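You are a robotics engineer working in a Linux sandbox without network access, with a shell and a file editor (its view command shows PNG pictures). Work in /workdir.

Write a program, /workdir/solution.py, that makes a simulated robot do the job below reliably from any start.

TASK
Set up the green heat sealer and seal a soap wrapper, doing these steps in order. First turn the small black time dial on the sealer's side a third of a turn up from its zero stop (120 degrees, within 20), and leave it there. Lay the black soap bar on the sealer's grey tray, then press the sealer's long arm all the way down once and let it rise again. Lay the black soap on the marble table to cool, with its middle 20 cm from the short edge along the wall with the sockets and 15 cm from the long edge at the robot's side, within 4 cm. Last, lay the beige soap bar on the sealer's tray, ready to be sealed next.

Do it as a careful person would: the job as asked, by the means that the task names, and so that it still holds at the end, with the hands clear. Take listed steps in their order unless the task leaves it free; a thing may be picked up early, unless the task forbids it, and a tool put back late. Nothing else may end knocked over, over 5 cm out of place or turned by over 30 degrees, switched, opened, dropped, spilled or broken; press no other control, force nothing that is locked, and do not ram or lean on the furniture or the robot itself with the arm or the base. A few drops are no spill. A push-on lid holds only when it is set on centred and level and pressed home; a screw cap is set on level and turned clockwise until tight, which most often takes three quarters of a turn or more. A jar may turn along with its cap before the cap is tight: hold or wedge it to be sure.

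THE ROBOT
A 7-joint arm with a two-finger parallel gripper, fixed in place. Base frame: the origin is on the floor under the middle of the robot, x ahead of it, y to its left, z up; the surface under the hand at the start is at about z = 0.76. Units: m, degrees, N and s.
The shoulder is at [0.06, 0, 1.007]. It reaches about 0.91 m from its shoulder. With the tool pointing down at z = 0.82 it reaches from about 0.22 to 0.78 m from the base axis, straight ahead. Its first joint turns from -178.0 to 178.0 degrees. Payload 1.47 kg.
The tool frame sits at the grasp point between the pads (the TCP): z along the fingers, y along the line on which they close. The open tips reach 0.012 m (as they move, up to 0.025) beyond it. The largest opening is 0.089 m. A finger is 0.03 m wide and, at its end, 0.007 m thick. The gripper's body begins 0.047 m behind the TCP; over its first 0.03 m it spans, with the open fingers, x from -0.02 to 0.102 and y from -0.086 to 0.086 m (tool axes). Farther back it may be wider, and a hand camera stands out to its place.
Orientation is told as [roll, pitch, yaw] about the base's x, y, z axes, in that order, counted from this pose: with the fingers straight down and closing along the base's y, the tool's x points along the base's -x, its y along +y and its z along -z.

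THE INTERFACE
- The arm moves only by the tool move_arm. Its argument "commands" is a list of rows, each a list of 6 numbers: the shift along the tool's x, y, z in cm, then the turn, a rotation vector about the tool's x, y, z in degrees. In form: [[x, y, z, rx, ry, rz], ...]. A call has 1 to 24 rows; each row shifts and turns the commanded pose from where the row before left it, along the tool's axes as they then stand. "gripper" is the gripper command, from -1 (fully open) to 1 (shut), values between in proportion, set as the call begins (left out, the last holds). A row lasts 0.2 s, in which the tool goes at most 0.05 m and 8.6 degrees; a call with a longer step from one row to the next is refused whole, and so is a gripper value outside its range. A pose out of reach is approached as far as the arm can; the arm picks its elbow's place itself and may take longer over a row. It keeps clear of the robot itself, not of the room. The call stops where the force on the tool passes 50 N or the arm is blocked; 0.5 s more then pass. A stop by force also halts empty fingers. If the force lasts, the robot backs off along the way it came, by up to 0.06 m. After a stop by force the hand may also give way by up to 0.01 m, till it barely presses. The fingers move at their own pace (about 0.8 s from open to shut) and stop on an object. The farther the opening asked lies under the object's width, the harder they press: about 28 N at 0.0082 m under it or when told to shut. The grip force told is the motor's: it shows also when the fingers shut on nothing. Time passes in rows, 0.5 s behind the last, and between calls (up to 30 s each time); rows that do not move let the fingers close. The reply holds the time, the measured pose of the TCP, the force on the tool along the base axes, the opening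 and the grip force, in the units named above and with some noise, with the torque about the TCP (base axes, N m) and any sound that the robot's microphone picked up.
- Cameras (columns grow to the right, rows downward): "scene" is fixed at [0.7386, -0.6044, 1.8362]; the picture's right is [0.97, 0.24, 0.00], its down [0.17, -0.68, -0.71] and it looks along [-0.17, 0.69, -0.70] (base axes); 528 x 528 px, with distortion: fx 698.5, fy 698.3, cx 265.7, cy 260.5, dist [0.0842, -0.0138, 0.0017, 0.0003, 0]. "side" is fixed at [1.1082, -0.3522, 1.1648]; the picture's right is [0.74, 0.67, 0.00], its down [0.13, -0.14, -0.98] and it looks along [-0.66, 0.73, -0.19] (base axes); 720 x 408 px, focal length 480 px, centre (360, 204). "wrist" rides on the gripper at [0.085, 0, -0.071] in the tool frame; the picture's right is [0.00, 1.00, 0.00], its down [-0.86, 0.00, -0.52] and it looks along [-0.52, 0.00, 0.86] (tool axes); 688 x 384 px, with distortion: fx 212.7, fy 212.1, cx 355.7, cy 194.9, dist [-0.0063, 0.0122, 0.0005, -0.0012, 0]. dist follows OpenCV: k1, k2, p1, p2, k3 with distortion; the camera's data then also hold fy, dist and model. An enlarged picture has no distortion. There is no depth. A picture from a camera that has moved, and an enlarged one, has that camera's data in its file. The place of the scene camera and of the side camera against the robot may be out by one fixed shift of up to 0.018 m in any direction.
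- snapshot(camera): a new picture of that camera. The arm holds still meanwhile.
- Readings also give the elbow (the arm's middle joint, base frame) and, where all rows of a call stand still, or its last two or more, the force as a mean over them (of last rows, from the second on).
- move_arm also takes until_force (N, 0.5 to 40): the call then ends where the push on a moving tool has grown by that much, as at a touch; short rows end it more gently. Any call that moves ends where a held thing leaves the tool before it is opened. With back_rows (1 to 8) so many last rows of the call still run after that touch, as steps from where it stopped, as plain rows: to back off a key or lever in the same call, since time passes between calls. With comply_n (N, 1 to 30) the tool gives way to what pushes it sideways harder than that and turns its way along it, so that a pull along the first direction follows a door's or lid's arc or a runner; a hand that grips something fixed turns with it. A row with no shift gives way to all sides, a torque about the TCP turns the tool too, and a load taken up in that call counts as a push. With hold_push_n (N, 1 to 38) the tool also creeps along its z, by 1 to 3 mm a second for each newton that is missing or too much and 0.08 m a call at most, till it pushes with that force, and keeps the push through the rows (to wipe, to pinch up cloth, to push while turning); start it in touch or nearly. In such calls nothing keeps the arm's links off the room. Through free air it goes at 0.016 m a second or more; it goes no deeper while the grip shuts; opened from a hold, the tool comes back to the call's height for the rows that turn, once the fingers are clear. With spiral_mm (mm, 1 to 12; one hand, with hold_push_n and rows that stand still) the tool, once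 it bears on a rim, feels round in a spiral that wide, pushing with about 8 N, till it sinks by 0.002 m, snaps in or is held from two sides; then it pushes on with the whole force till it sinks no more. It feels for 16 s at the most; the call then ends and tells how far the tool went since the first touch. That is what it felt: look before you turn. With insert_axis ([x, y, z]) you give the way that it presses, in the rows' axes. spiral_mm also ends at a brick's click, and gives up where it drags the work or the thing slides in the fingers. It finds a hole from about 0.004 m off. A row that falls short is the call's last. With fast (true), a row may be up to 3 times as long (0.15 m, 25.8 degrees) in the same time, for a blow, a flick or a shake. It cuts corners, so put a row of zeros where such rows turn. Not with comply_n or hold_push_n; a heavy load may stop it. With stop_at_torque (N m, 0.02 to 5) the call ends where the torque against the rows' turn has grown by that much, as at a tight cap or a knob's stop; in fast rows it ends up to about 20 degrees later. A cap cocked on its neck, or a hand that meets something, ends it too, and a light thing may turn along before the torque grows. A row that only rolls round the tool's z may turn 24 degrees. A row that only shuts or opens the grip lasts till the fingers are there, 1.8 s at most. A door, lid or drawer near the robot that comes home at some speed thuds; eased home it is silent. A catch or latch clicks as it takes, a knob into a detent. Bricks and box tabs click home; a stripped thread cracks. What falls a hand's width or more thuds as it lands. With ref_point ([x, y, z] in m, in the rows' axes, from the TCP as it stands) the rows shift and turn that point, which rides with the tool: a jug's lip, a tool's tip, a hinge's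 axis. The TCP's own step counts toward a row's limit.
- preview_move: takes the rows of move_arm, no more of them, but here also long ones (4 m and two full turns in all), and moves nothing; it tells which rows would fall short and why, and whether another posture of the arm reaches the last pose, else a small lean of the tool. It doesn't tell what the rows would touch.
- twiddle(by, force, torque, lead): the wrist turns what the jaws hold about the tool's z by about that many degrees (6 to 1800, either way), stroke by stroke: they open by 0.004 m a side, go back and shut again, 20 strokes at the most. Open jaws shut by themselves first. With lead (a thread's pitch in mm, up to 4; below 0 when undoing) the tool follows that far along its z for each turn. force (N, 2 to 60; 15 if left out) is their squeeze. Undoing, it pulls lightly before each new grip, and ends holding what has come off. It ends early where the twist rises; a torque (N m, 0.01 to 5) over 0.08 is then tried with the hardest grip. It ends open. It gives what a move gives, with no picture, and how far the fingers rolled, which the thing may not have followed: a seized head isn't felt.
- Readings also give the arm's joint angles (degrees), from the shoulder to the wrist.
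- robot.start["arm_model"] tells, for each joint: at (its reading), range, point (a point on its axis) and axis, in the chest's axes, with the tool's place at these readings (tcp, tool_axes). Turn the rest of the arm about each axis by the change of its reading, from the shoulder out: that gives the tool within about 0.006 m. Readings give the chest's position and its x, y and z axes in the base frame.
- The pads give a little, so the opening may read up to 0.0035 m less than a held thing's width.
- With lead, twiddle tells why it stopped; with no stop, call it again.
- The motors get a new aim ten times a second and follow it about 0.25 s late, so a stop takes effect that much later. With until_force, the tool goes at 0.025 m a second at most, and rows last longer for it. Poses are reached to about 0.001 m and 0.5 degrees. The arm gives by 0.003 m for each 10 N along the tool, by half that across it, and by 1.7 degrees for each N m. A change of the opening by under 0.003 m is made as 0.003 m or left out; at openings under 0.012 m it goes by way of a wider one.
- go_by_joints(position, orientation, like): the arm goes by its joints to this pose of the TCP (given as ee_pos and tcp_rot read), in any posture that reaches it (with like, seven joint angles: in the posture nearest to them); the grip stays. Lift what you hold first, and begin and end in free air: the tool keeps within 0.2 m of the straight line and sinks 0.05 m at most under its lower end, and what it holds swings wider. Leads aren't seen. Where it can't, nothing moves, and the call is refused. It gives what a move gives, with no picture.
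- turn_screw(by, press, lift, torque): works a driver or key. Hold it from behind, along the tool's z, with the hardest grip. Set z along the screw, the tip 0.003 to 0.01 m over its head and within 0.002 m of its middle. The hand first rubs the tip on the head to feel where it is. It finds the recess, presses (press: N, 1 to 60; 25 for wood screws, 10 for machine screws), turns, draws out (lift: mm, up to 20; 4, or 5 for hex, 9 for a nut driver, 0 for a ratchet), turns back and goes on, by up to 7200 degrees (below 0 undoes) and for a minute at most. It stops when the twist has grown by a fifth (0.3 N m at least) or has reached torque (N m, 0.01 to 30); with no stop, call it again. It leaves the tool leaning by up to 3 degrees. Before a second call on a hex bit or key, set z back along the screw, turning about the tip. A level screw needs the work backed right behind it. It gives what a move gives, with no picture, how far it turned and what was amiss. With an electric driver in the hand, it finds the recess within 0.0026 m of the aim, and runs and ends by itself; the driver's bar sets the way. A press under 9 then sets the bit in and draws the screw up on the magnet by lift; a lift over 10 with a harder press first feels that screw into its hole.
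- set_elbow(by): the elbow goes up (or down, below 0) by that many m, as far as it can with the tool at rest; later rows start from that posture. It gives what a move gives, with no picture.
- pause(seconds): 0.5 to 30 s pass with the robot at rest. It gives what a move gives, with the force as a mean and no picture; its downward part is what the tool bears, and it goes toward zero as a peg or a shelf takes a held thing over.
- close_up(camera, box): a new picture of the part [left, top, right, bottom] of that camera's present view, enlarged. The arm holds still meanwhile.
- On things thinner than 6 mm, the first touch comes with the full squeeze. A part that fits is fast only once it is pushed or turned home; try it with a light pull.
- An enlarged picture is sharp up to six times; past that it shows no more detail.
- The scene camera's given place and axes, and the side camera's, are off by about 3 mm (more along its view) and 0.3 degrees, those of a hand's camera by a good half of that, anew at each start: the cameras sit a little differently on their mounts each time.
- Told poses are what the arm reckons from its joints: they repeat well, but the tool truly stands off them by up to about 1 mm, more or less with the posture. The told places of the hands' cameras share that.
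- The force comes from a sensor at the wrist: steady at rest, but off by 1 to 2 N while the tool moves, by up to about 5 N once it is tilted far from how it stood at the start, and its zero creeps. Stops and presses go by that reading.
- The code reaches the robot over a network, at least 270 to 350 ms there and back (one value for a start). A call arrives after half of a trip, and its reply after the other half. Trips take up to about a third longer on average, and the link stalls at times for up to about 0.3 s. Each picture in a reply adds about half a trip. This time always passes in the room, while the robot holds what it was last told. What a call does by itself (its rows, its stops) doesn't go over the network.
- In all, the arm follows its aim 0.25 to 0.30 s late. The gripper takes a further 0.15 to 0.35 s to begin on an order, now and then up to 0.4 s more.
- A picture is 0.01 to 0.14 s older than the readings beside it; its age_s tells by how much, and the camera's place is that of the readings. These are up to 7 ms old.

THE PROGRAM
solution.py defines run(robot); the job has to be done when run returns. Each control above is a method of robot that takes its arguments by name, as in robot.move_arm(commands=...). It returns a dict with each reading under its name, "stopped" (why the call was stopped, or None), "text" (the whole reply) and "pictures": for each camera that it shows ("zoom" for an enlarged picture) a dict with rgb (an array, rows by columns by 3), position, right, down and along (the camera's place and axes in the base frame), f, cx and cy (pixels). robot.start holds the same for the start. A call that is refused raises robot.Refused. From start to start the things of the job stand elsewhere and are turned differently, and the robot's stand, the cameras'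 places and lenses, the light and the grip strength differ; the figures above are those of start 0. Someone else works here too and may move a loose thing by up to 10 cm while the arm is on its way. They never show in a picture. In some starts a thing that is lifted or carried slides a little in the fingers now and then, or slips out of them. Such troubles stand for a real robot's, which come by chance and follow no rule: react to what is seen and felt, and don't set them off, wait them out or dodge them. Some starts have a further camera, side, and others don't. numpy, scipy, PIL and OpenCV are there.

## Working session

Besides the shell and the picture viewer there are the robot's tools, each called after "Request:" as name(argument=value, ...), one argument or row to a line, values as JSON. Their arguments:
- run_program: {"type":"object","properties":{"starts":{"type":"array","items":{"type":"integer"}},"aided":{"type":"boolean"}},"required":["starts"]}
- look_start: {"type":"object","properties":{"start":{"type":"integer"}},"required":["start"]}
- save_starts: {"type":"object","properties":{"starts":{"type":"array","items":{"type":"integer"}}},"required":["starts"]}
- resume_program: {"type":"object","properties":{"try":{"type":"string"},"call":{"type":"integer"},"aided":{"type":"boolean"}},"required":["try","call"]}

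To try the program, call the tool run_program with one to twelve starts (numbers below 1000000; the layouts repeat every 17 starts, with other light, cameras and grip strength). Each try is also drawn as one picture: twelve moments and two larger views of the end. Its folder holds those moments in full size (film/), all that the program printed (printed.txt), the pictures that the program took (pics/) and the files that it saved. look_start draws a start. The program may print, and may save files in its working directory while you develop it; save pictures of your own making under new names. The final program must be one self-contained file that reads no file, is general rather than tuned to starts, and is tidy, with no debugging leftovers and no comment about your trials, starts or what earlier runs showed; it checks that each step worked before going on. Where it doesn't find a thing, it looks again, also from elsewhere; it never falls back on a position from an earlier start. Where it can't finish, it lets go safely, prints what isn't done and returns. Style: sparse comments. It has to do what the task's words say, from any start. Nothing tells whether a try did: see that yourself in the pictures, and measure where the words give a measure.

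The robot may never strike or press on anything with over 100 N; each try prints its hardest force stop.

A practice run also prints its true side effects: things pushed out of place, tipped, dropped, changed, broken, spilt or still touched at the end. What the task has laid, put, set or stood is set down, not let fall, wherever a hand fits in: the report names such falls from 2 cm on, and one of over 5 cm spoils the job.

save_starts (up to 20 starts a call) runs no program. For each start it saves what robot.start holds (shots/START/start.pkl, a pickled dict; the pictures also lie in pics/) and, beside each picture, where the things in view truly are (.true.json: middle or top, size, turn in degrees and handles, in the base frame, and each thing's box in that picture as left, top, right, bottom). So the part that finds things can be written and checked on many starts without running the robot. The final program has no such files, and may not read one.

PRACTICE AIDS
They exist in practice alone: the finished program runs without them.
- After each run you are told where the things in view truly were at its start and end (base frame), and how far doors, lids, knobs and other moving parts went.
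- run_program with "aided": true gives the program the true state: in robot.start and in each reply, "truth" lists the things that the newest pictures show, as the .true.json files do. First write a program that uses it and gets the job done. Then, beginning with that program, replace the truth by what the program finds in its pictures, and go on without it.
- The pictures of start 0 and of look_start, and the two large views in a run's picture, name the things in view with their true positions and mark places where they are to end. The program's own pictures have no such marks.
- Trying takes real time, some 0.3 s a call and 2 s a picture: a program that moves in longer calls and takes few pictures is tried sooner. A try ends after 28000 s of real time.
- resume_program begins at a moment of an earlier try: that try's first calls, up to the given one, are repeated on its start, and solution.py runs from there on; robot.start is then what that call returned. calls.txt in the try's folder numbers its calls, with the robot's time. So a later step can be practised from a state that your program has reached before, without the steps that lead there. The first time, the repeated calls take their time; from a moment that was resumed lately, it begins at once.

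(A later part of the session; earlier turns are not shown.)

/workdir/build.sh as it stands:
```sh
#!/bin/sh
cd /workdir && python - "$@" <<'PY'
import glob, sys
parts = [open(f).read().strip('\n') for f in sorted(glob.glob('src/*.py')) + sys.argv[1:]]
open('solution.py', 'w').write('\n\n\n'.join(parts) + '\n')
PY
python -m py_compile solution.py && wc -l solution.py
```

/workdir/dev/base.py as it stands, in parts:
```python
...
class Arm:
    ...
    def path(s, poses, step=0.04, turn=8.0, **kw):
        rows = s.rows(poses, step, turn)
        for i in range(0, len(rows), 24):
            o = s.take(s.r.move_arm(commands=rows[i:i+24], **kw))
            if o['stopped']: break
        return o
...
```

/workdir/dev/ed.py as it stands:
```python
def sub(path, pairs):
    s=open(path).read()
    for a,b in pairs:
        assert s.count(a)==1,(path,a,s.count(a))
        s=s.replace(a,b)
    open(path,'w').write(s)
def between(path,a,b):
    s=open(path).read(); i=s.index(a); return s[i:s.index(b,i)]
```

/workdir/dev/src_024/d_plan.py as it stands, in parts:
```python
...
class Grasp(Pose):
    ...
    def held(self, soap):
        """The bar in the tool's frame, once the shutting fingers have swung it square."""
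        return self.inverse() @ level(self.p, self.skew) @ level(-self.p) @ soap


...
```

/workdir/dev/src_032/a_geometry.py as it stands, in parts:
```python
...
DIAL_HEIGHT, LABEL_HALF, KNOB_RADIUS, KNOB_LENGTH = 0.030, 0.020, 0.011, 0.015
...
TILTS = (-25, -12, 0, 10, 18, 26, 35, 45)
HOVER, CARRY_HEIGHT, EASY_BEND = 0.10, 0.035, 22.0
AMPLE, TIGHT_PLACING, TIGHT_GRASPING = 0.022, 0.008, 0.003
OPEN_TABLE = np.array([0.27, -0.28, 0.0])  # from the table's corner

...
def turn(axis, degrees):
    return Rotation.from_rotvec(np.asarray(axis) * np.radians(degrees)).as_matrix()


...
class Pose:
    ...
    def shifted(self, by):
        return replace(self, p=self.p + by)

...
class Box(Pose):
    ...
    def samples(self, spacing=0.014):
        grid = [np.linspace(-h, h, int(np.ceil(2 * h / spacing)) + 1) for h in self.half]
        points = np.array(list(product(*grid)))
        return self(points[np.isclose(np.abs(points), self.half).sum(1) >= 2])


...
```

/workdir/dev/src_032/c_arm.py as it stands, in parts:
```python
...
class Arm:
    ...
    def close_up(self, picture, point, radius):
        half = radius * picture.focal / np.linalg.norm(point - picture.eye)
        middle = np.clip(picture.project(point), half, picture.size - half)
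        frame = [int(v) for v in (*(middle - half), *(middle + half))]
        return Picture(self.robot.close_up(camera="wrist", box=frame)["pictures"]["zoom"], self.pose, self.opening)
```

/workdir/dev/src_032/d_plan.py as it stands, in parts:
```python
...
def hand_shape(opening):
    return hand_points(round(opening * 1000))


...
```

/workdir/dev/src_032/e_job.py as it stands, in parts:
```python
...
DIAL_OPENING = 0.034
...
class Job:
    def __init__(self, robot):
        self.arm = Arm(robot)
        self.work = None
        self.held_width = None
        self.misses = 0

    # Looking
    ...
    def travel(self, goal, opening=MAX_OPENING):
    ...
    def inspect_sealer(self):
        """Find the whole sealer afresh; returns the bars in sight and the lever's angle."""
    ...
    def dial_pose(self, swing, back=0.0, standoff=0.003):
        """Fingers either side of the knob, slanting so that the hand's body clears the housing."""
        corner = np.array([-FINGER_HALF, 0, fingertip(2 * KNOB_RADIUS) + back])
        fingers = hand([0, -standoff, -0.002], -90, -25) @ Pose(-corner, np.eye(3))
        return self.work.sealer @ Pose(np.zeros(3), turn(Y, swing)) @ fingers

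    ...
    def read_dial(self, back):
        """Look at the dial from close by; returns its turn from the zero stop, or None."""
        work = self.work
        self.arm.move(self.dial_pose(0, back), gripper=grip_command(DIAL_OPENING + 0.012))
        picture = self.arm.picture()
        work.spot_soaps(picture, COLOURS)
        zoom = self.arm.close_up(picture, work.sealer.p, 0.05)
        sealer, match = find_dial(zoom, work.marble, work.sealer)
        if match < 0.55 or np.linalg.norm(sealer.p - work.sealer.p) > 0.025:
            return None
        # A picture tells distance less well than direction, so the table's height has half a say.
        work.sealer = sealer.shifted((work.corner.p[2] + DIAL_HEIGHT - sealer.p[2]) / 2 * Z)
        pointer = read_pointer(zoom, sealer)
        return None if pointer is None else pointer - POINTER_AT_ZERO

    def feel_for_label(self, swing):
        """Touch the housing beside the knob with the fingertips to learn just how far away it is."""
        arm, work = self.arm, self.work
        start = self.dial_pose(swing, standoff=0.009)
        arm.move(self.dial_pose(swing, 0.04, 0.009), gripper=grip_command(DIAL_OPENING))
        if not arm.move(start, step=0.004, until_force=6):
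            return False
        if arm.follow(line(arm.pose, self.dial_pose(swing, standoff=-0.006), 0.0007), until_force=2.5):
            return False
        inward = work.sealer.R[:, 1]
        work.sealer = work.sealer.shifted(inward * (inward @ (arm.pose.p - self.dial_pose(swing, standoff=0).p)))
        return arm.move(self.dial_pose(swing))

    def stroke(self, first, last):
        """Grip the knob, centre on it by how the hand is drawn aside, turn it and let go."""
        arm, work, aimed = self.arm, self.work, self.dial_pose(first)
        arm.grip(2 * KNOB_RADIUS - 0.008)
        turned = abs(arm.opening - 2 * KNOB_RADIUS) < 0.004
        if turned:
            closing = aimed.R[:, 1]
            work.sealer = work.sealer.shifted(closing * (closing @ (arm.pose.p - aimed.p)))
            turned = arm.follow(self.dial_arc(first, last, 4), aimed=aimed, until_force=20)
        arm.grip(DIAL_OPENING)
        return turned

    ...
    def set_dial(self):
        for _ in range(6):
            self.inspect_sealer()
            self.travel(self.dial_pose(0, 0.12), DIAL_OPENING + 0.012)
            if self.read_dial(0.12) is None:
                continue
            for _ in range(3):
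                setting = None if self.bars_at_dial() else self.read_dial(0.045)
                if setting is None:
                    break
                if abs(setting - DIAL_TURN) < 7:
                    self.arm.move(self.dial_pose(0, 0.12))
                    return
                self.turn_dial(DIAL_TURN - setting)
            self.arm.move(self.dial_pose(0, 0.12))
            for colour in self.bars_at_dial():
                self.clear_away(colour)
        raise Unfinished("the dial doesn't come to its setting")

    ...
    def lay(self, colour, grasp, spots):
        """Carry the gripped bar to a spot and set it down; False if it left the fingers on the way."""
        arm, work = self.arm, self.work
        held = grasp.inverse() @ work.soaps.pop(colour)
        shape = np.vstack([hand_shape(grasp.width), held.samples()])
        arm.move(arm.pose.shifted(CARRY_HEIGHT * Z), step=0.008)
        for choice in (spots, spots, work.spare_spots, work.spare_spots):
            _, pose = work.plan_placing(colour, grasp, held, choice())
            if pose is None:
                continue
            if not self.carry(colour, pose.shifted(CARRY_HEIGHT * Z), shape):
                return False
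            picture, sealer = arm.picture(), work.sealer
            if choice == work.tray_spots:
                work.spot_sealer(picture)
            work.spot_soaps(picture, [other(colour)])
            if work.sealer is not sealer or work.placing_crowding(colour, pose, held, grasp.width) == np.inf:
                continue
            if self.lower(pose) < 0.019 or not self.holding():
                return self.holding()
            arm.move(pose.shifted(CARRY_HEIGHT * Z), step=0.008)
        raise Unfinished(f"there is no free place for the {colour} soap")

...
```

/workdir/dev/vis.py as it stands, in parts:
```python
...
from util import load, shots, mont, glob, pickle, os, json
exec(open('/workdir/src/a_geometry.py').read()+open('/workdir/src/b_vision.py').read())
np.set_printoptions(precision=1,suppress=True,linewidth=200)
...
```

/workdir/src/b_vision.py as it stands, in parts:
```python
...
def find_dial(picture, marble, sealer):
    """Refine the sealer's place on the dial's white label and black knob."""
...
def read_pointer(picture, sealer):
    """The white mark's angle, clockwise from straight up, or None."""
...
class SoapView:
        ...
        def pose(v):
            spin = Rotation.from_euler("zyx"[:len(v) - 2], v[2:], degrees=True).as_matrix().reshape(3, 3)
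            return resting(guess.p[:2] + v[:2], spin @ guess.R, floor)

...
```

Request:
resume_program(
  try="032_start6403",
  call=61,
  aided=true,
)

```text
start 6403: the program ran to its end; ended at 123 s after 0 calls; force stops 0; side effects: none; picture: runs/034_start6403/film.png
truly, at the start (base frame, m): sealer time dial middle [0.67, 0.242, 0.79], turned to 0.0 degrees (shut 0.0, open 240.0); soap bar middle [0.549, 0.014, 0.772], turned 1.0 degrees; sealer tray top [0.805, 0.221, 0.818], turned 0.0 degrees; sealer arm middle [0.793, 0.29, 0.912], turned to 22.0 degrees (shut 22.0, open 0.0); marble table top [0.85, -0.565, 0.76], turned -90.0 degrees; soap bar middle [0.552, 0.193, 0.772], turned 72.0 degrees
truly, at the end (base frame, m): sealer time dial middle [0.681, 0.235, 0.79], turned to 118.7 degrees (shut 0.0, open 240.0); soap bar middle [0.663, 0.141, 0.772], turned -96.0 degrees; sealer tray top [0.817, 0.223, 0.818], turned 4.0 degrees; sealer arm middle [0.801, 0.291, 0.912], turned to 22.0 degrees (shut 22.0, open 0.0); soap bar middle [0.552, 0.193, 0.772], turned 72.0 degrees; heat sealer plug middle [0.565, 0.408, 0.93], turned 0.0 degrees; heat sealer cord middle [0.576, 0.362, 0.804]; zip pouch middle [0.765, 0.022, 0.767]; heat sealer middle [0.788, 0.212, 0.81], turned 4.0 degrees; zip pouch middle [0.65, -0.13, 0.776], turned -8.0 degrees
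truly, parts that move: sealer time dial turns from 0 (shut) to 240 (open) degrees: 0 at the start, 0 to 118.7 on the way, 118.7 at the end; sealer arm turns from 22 (shut) to 0 (open) degrees: 22 at the start, 22 to 22 on the way, 22 at the end; parcel scale tare button slides from 0 (shut) to 2 (open) mm: -0 at the start, -0 to -0 on the way, -0 at the end; printer power key slides from 0 (shut) to 2 (open) mm: -0 at the start, -0 to -0 on the way, -0 at the end
```

Request:
resume_program(
  try="032_start6403",
  call=78,
  aided=true,
)

```text
start 6403: the program ran to its end; ended at 153 s after 0 calls; force stops 0; side effects: soap bar was dropped, not set down; soap bar was let fall 6 cm into its place; picture: runs/035_start6403/film.png
truly, at the start (base frame, m): sealer time dial middle [0.67, 0.242, 0.79], turned to 0.0 degrees (shut 0.0, open 240.0); soap bar middle [0.549, 0.014, 0.772], turned 1.0 degrees; sealer tray top [0.805, 0.221, 0.818], turned 0.0 degrees; sealer arm middle [0.793, 0.29, 0.912], turned to 22.0 degrees (shut 22.0, open 0.0); marble table top [0.85, -0.565, 0.76], turned -90.0 degrees; soap bar middle [0.552, 0.193, 0.772], turned 72.0 degrees
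truly, at the end (base frame, m): sealer time dial middle [0.681, 0.235, 0.79], turned to 118.7 degrees (shut 0.0, open 240.0); soap bar middle [0.663, 0.145, 0.772], turned -98.0 degrees; sealer tray top [0.817, 0.223, 0.818], turned 4.0 degrees; sealer arm middle [0.801, 0.291, 0.912], turned to 22.0 degrees (shut 22.0, open 0.0); soap bar middle [0.552, 0.193, 0.772], turned 72.0 degrees; heat sealer plug middle [0.565, 0.408, 0.93], turned 0.0 degrees; heat sealer cord middle [0.576, 0.362, 0.804]; heat sealer middle [0.788, 0.212, 0.81], turned 4.0 degrees; zip pouch middle [0.765, 0.022, 0.767]; zip pouch middle [0.65, -0.13, 0.776], turned -8.0 degrees
truly, parts that move: sealer time dial turns from 0 (shut) to 240 (open) degrees: 0 at the start, 0 to 118.7 on the way, 118.7 at the end; sealer arm turns from 22 (shut) to 0 (open) degrees: 22 at the start, 22 to 22 on the way, 22 at the end; parcel scale tare button slides from 0 (shut) to 2 (open) mm: -0 at the start, -0 to -0 on the way, -0 at the end
```

```bash
cd /workdir && cat > solution.py <<'EOF'
def run(robot):
    s = robot.start
    print(s['text'][:700])
    r = robot.snapshot(camera='scene'); r = robot.snapshot(camera='wrist')
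    print([(t['name'], t.get('centre'), t.get('yaw'), t.get('tilt')) for t in r.get('truth', []) if t['name'] == 'soap bar'])
EOF
```

```text
(no output)
```

Request:
resume_program(
  try="032_start6403",
  call=42,
  aided=true,
)

```text
start 6403: the program ran to its end; ended at 84 s after 2 calls; force stops 0; side effects: soap bar is still touched; picture: runs/036_start6403/film.png
truly, at the start (base frame, m): sealer time dial middle [0.67, 0.242, 0.79], turned to 0.0 degrees (shut 0.0, open 240.0); soap bar middle [0.549, 0.014, 0.772], turned 1.0 degrees; sealer tray top [0.805, 0.221, 0.818], turned 0.0 degrees; sealer arm middle [0.793, 0.29, 0.912], turned to 22.0 degrees (shut 22.0, open 0.0); marble table top [0.85, -0.565, 0.76], turned -90.0 degrees; soap bar middle [0.552, 0.193, 0.772], turned 72.0 degrees
truly, at the end (base frame, m): sealer time dial middle [0.67, 0.242, 0.79], turned to 118.7 degrees (shut 0.0, open 240.0); soap bar middle [0.551, 0.016, 0.789], turned 1.0 degrees; sealer tray top [0.805, 0.221, 0.818], turned 0.0 degrees; sealer arm middle [0.793, 0.29, 0.912], turned to 22.0 degrees (shut 22.0, open 0.0); soap bar middle [0.552, 0.193, 0.772], turned 72.0 degrees; zip pouch middle [0.765, 0.025, 0.776], turned -86.0 degrees; zip pouch middle [0.65, -0.13, 0.776], turned -8.0 degrees; heat sealer middle [0.775, 0.212, 0.81], turned 0.0 degrees; heat sealer cord middle [0.573, 0.372, 0.804]; parcel scale tare button middle [0.914, -0.045, 0.779], slid to -0.0 (shut 0.0, open 0.002); heat sealer plug middle [0.565, 0.408, 0.93], turned 0.0 degrees
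truly, parts that move: sealer time dial turns from 0 (shut) to 240 (open) degrees: 0 at the start, 0 to 118.7 on the way, 118.7 at the end; sealer arm turns from 22 (shut) to 0 (open) degrees: 22 at the start, 22 to 22 on the way, 22 at the end; parcel scale tare button slides from 0 (shut) to 2 (open) mm: -0 at the start, -0 to -0 on the way, -0 at the end
t: 82.5
ee_pos: [0.5507, 0.0139, 0.8184]
tcp_rot: [0.4, 26.0, -88.6]
ft_force: [0.0, -0.2, -1.0]
moment: [0.02, 0.0, 0.0]
grip_width: 0.0802
grip_force: 27.5
joint angles: [-19.2, 19.9, 12.2, 119.8, 29.4, 48.5, -120.1]
elbow: [0.203, -0.0378, 1.2652]
joints allow a turn about the tool's z of: [310.0, -60.0]
chest position: [0.0, 0.0, 1.007]
chest axes: [[1.0, 0.0, 0.0], [0.0, 1.0, 0.0], [0.0, 0.0, 1.0]]
[('soap bar', [0.551, 0.016, 0.789], 1.0, 0), ('soap bar', [0.552, 0.193, 0.772], 72.0, 0)]
```

Request:
resume_program(
  try="032_start6403",
  call=43,
  aided=true,
)

```text
start 6403: the program ran to its end; ended at 87 s after 2 calls; force stops 0; side effects: soap bar was dropped, not set down; soap bar was let fall 6 cm into its place; picture: runs/037_start6403/film.png
truly, at the start (base frame, m): sealer time dial middle [0.67, 0.242, 0.79], turned to 0.0 degrees (shut 0.0, open 240.0); soap bar middle [0.549, 0.014, 0.772], turned 1.0 degrees; sealer tray top [0.805, 0.221, 0.818], turned 0.0 degrees; sealer arm middle [0.793, 0.29, 0.912], turned to 22.0 degrees (shut 22.0, open 0.0); marble table top [0.85, -0.565, 0.76], turned -90.0 degrees; soap bar middle [0.552, 0.193, 0.772], turned 72.0 degrees
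truly, at the end (base frame, m): sealer time dial middle [0.681, 0.235, 0.79], turned to 118.7 degrees (shut 0.0, open 240.0); soap bar middle [0.71, 0.112, 0.773], turned -93.0 degrees; sealer tray top [0.817, 0.223, 0.818], turned 4.0 degrees; sealer arm middle [0.801, 0.291, 0.912], turned to 22.0 degrees (shut 22.0, open 0.0); soap bar middle [0.552, 0.193, 0.772], turned 72.0 degrees; heat sealer middle [0.788, 0.212, 0.81], turned 4.0 degrees; zip pouch middle [0.765, 0.022, 0.767]; parcel scale tare button middle [0.914, -0.045, 0.779], slid to -0.0 (shut 0.0, open 0.002); heat sealer cord middle [0.576, 0.362, 0.804]; parcel scale middle [1.0, 0.01, 0.769], turned -90.0 degrees; heat sealer plug middle [0.565, 0.408, 0.93], turned 0.0 degrees; zip pouch middle [0.65, -0.13, 0.776], turned -8.0 degrees; label printer plug middle [1.04, 0.408, 0.93], turned 0.0 degrees; label printer cord middle [1.064, 0.377, 0.8]; printer power key middle [1.16, 0.18, 0.862], slid to -0.0 (shut 0.0, open 0.002)
truly, parts that move: sealer time dial turns from 0 (shut) to 240 (open) degrees: 0 at the start, 0 to 118.7 on the way, 118.7 at the end; sealer arm turns from 22 (shut) to 0 (open) degrees: 22 at the start, 22 to 22 on the way, 22 at the end; parcel scale tare button slides from 0 (shut) to 2 (open) mm: -0 at the start, -0 to -0 on the way, -0 at the end; printer power key slides from 0 (shut) to 2 (open) mm: -0 at the start, -0 to -0 on the way, -0 at the end
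t: 85.6
ee_pos: [0.7555, 0.1511, 0.8655]
tcp_rot: [0.0, 25.5, -126.9]
ft_force: [-0.1, -0.9, 0.1]
moment: [0.07, -0.02, 0.02]
grip_width: 0.0464
grip_force: 2.2
joint angles: [4.4, 41.7, 5.3, 81.0, 22.0, 41.1, -59.9]
elbow: [0.293, 0.0232, 1.1912]
joints allow a turn about the tool's z of: [250.0, -150.0]
chest position: [0.0, -0.0001, 1.007]
chest axes: [[1.0, 0.0001, 0.0], [-0.0001, 1.0, 0.0001], [0.0, -0.0001, 1.0]]
stopped in row 12: the held thing left the tool; the commanded pose is now the measured one
[('soap bar', [0.71, 0.112, 0.773], -93.0, 2), ('soap bar', [0.552, 0.193, 0.772], 72.0, 0)]
```

```bash
cd /workdir && python - <<'EOF'
import sys; sys.path.insert(0,'dev')
from ed import sub
sub('src/a_geometry.py',[
("HOVER, CARRY_HEIGHT, EASY_BEND = 0.10, 0.035, 22.0\n",
 "HOVER, CARRY_HEIGHT, EASY_BEND = 0.10, 0.035, 22.0\nSLIDE = 0.018  # how far a bar may sink in the fingers and still be held\n"),
])
sub('src/e_job.py',[
("""        self.work = None
        self.held_width = None
""","""        self.work = None
        self.dial = None
        self.held_width = None
"""),
("return self.work.sealer @ Pose(np.zeros(3), turn(Y, swing)) @ fingers",
 "return self.dial @ Pose(np.zeros(3), turn(Y, swing)) @ fingers"),
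("""        zoom = self.arm.close_up(picture, work.sealer.p, 0.05)
        sealer, match = find_dial(zoom, work.marble, work.sealer)
        if match < 0.55 or np.linalg.norm(sealer.p - work.sealer.p) > 0.025:
            return None
        # A picture tells distance less well than direction, so the table's height has half a say.
        work.sealer = sealer.shifted((work.corner.p[2] + DIAL_HEIGHT - sealer.p[2]) / 2 * Z)
        pointer = read_pointer(zoom, sealer)
""","""        zoom = self.arm.close_up(picture, self.dial.p, 0.05)
        seen, match = find_dial(zoom, work.marble, self.dial)
        if match < 0.55 or np.linalg.norm(seen.p - self.dial.p) > 0.025:
            return None
        # A picture tells distance less well than direction, so the table's height has half a say for the dial.
        rise = (work.sealer.p[2] - seen.p[2]) * Z
        self.dial, work.sealer = seen.shifted(rise / 2), seen.shifted(rise)
        pointer = read_pointer(zoom, seen)
"""),
("""        arm, work = self.arm, self.work
        start = self.dial_pose(swing, standoff=0.009)
""","""        arm, start = self.arm, self.dial_pose(swing, standoff=0.009)
"""),
("""        inward = work.sealer.R[:, 1]
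        work.sealer = work.sealer.shifted(inward * (inward @ (arm.pose.p - self.dial_pose(swing, standoff=0).p)))
""","""        inward = self.dial.R[:, 1]
        self.dial = self.dial.shifted(inward * (inward @ (arm.pose.p - self.dial_pose(swing, standoff=0).p)))
"""),
("arm, work, aimed = self.arm, self.work, self.dial_pose(first)","arm, aimed = self.arm, self.dial_pose(first)"),
("work.sealer = work.sealer.shifted(closing * (closing @ (arm.pose.p - aimed.p)))",
 "self.dial = self.dial.shifted(closing * (closing @ (arm.pose.p - aimed.p)))"),
("""            self.inspect_sealer()
            self.travel(self.dial_pose(0, 0.12), DIAL_OPENING + 0.012)
""","""            self.inspect_sealer()
            self.dial = self.work.sealer
            self.travel(self.dial_pose(0, 0.12), DIAL_OPENING + 0.012)
"""),
("shape = np.vstack([hand_shape(grasp.width), held.samples()])",
 "shape = np.vstack([hand_shape(grasp.width), held.samples(), held.samples() - SLIDE * grasp.R[2]])"),
])
EOF
diff dev/src_032/e_job.py src/e_job.py; grep -n "work.sealer" src/e_job.py; ./build.sh dev/hooks.py
```

```text
20a21
>         self.dial = None
120c121
<         return self.work.sealer @ Pose(np.zeros(3), turn(Y, swing)) @ fingers
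---
>         return self.dial @ Pose(np.zeros(3), turn(Y, swing)) @ fingers
131,133c132,134
<         zoom = self.arm.close_up(picture, work.sealer.p, 0.05)
<         sealer, match = find_dial(zoom, work.marble, work.sealer)
<         if match < 0.55 or np.linalg.norm(sealer.p - work.sealer.p) > 0.025:
---
>         zoom = self.arm.close_up(picture, self.dial.p, 0.05)
>         seen, match = find_dial(zoom, work.marble, self.dial)
>         if match < 0.55 or np.linalg.norm(seen.p - self.dial.p) > 0.025:
135,137c136,139
<         # A picture tells distance less well than direction, so the table's height has half a say.
<         work.sealer = sealer.shifted((work.corner.p[2] + DIAL_HEIGHT - sealer.p[2]) / 2 * Z)
<         pointer = read_pointer(zoom, sealer)
---
>         # A picture tells distance less well than direction, so the table's height has half a say for the dial.
>         rise = (work.sealer.p[2] - seen.p[2]) * Z
>         self.dial, work.sealer = seen.shifted(rise / 2), seen.shifted(rise)
>         pointer = read_pointer(zoom, seen)
142,143c144
<         arm, work = self.arm, self.work
<         start = self.dial_pose(swing, standoff=0.009)
---
>         arm, start = self.arm, self.dial_pose(swing, standoff=0.009)
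149,150c150,151
<         inward = work.sealer.R[:, 1]
<         work.sealer = work.sealer.shifted(inward * (inward @ (arm.pose.p - self.dial_pose(swing, standoff=0).p)))
---
>         inward = self.dial.R[:, 1]
>         self.dial = self.dial.shifted(inward * (inward @ (arm.pose.p - self.dial_pose(swing, standoff=0).p)))
155c156
<         arm, work, aimed = self.arm, self.work, self.dial_pose(first)
---
>         arm, aimed = self.arm, self.dial_pose(first)
160c161
<             work.sealer = work.sealer.shifted(closing * (closing @ (arm.pose.p - aimed.p)))
---
>             self.dial = self.dial.shifted(closing * (closing @ (arm.pose.p - aimed.p)))
182a184
>             self.dial = self.work.sealer
255c257
<         shape = np.vstack([hand_shape(grasp.width), held.samples()])
---
>         shape = np.vstack([hand_shape(grasp.width), held.samples(), held.samples() - SLIDE * grasp.R[2]])
61:        return [self.work.sealer @ hand(*view) for view in
137:        rise = (work.sealer.p[2] - seen.p[2]) * Z
138:        self.dial, work.sealer = seen.shifted(rise / 2), seen.shifted(rise)
184:            self.dial = self.work.sealer
265:            picture, sealer = arm.picture(), work.sealer
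269:            if work.sealer is not sealer or work.placing_crowding(colour, pose, held, grasp.width) == np.inf:
349:            return self.work.sealer @ by_tip_edge(hand(spot, 15, tilt))
1509 solution.py
```

Request:
run_program(
  starts=[6401,6405,6411],
  aided=true,
)

```text
start 6401: the program ran to its end; ended at 272 s after 122 calls; force stops 0; side effects: none; picture: runs/038_start6401/film.png
truly, at the start (base frame, m): sealer time dial middle [0.62, 0.292, 0.79], turned to 0.0 degrees (shut 0.0, open 240.0); soap bar middle [0.453, 0.036, 0.772], turned 156.0 degrees; sealer tray top [0.755, 0.271, 0.818], turned 0.0 degrees; sealer arm middle [0.743, 0.34, 0.912], turned to 22.0 degrees (shut 22.0, open 0.0); marble table top [0.8, -0.515, 0.76], turned -90.0 degrees; soap bar middle [0.33, 0.132, 0.772], turned 62.0 degrees
truly, at the end (base frame, m): sealer time dial middle [0.62, 0.292, 0.79], turned to 120.4 degrees (shut 0.0, open 240.0); soap bar middle [0.366, 0.248, 0.772], turned -45.0 degrees; sealer tray top [0.755, 0.271, 0.818], turned 0.0 degrees; sealer arm middle [0.743, 0.34, 0.912], turned to 22.0 degrees (shut 22.0, open 0.0); marble table top [0.8, -0.515, 0.76], turned -90.0 degrees; soap bar middle [0.75, 0.233, 0.83], turned -150.0 degrees; heat sealer plug middle [0.515, 0.458, 0.93], turned 0.0 degrees; zip pouch middle [0.715, 0.075, 0.776], turned -86.0 degrees; heat sealer middle [0.725, 0.262, 0.81], turned 0.0 degrees; heat sealer cord middle [0.523, 0.422, 0.804]
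truly, parts that move: sealer time dial turns from 0 (shut) to 240 (open) degrees: 0 at the start, 0 to 120.4 on the way, 120.4 at the end; sealer arm turns from 22 (shut) to 0 (open) degrees: 22 at the start, -0 to 22 on the way, 22 at the end; parcel scale tare button slides from 0 (shut) to 2 (open) mm: -0 at the start, -0 to -0 on the way, -0 at the end; printer power key slides from 0 (shut) to 2 (open) mm: -0 at the start, -0 to -0 on the way, -0 at the end; printer lid turns from 0 (shut) to 100 (open) degrees: -0 at the start, -0 to -0 on the way, -0 at the end
Done: the dial is set, the black soap is sealed and cooling, the beige soap is on the tray.

start 6405: the program ran to its end; ended at 234 s after 110 calls; force stops 0; side effects: none; picture: runs/038_start6405/film.png
truly, at the start (base frame, m): sealer time dial middle [0.62, 0.342, 0.79], turned to 0.0 degrees (shut 0.0, open 240.0); soap bar middle [0.552, 0.15, 0.772], turned -177.0 degrees; sealer tray top [0.755, 0.321, 0.818], turned 0.0 degrees; sealer arm middle [0.743, 0.39, 0.912], turned to 22.0 degrees (shut 22.0, open 0.0); soap bar middle [0.455, 0.355, 0.772], turned -98.0 degrees
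truly, at the end (base frame, m): sealer time dial middle [0.62, 0.342, 0.79], turned to 120.1 degrees (shut 0.0, open 240.0); soap bar middle [0.368, 0.298, 0.772], turned 15.0 degrees; sealer tray top [0.755, 0.321, 0.818], turned 0.0 degrees; sealer arm middle [0.743, 0.39, 0.912], turned to 22.0 degrees (shut 22.0, open 0.0); marble table top [0.8, -0.465, 0.76], turned -90.0 degrees; soap bar middle [0.752, 0.283, 0.83], turned -150.0 degrees; heat sealer plug middle [0.515, 0.508, 0.93], turned 0.0 degrees; zip pouch middle [0.715, 0.125, 0.776], turned -86.0 degrees; heat sealer middle [0.725, 0.312, 0.81], turned 0.0 degrees; heat sealer cord middle [0.523, 0.472, 0.804]
truly, parts that move: sealer time dial turns from 0 (shut) to 240 (open) degrees: 0 at the start, 0 to 120.1 on the way, 120.1 at the end; sealer arm turns from 22 (shut) to 0 (open) degrees: 22 at the start, -0 to 22 on the way, 22 at the end; parcel scale tare button slides from 0 (shut) to 2 (open) mm: -0 at the start, -0 to -0 on the way, -0 at the end; printer power key slides from 0 (shut) to 2 (open) mm: -0 at the start, -0 to -0 on the way, -0 at the end; printer lid turns from 0 (shut) to 100 (open) degrees: -0 at the start, -0 to -0 on the way, -0 at the end
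Done: the dial is set, the black soap is sealed and cooling, the beige soap is on the tray.

start 6411: the program ran to its end; ended at 262 s after 123 calls; force stops 0; side effects: none; picture: runs/038_start6411/film.png
truly, at the start (base frame, m): sealer time dial middle [0.62, 0.292, 0.79], turned to 0.0 degrees (shut 0.0, open 240.0); soap bar middle [0.317, -0.046, 0.772], turned -158.0 degrees; sealer tray top [0.755, 0.271, 0.818], turned 0.0 degrees; sealer arm middle [0.743, 0.34, 0.912], turned to 22.0 degrees (shut 22.0, open 0.0); marble table top [0.8, -0.515, 0.76], turned -90.0 degrees; soap bar middle [0.426, 0.38, 0.772], turned -138.0 degrees
truly, at the end (base frame, m): sealer time dial middle [0.62, 0.292, 0.79], turned to 120.4 degrees (shut 0.0, open 240.0); soap bar middle [0.364, 0.254, 0.772], turned 120.0 degrees; sealer tray top [0.755, 0.271, 0.818], turned 0.0 degrees; sealer arm middle [0.743, 0.34, 0.912], turned to 22.0 degrees (shut 22.0, open 0.0); marble table top [0.8, -0.515, 0.76], turned -90.0 degrees; soap bar middle [0.753, 0.23, 0.83], turned -150.0 degrees; heat sealer plug middle [0.515, 0.458, 0.93], turned 0.0 degrees; zip pouch middle [0.715, 0.075, 0.776], turned -86.0 degrees; heat sealer middle [0.725, 0.262, 0.81], turned 0.0 degrees; heat sealer cord middle [0.523, 0.422, 0.804]
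truly, parts that move: sealer time dial turns from 0 (shut) to 240 (open) degrees: 0 at the start, 0 to 120.4 on the way, 120.4 at the end; sealer arm turns from 22 (shut) to 0 (open) degrees: 22 at the start, -0 to 22 on the way, 22 at the end; parcel scale tare button slides from 0 (shut) to 2 (open) mm: -0 at the start, -0 to -0 on the way, -0 at the end
Done: the dial is set, the black soap is sealed and cooling, the beige soap is on the tray.
```

```bash
cd /workdir && python dev/brief.py 038 | cut -c1-260; grep -h "< lower" runs/038_*/dev.log | tr -d '\n'; echo; ./build.sh && md5sum solution.py && cp solution.py dev/final_candidate_4.py && rm -rf dev/src_039 && cp -r src dev/src_039 && python -m pyflakes solution.py; awk 'length>120' solution.py; grep -nE "open\(|pickle|truth|dev\.|aided" solution.py
```

```text
038_start6401 J i d0 d0 T d119 pick-bl loc-bl pick-bl ok low0 laid seal i thud#70 i pick-bl ok low0 laid pick-be J ok low2 laid i J
038_start6405 J i d0 d0 T d120 pick-bl ok low0 laid seal i thud#58 i pick-bl ok low8 laid pick-be J ok low2 laid i
038_start6411 J i d0 d0 T d120 pick-bl loc-bl J pick-bl ok low6 laid seal i J i pick-bl ok low0 laid pick-be J ok low0 laid i
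        < lower  0.0000        < lower  0.0001        < lower  0.0015        < lower  0.0002        < lower  0.0077        < lower  0.0022        < lower  0.0057        < lower  0.0004        < lower  0.0003
1457 solution.py
87c7d7ef13c6ca2cc37e0a79524eb2aa  solution.py
python3.13: No module named pyflakes
```

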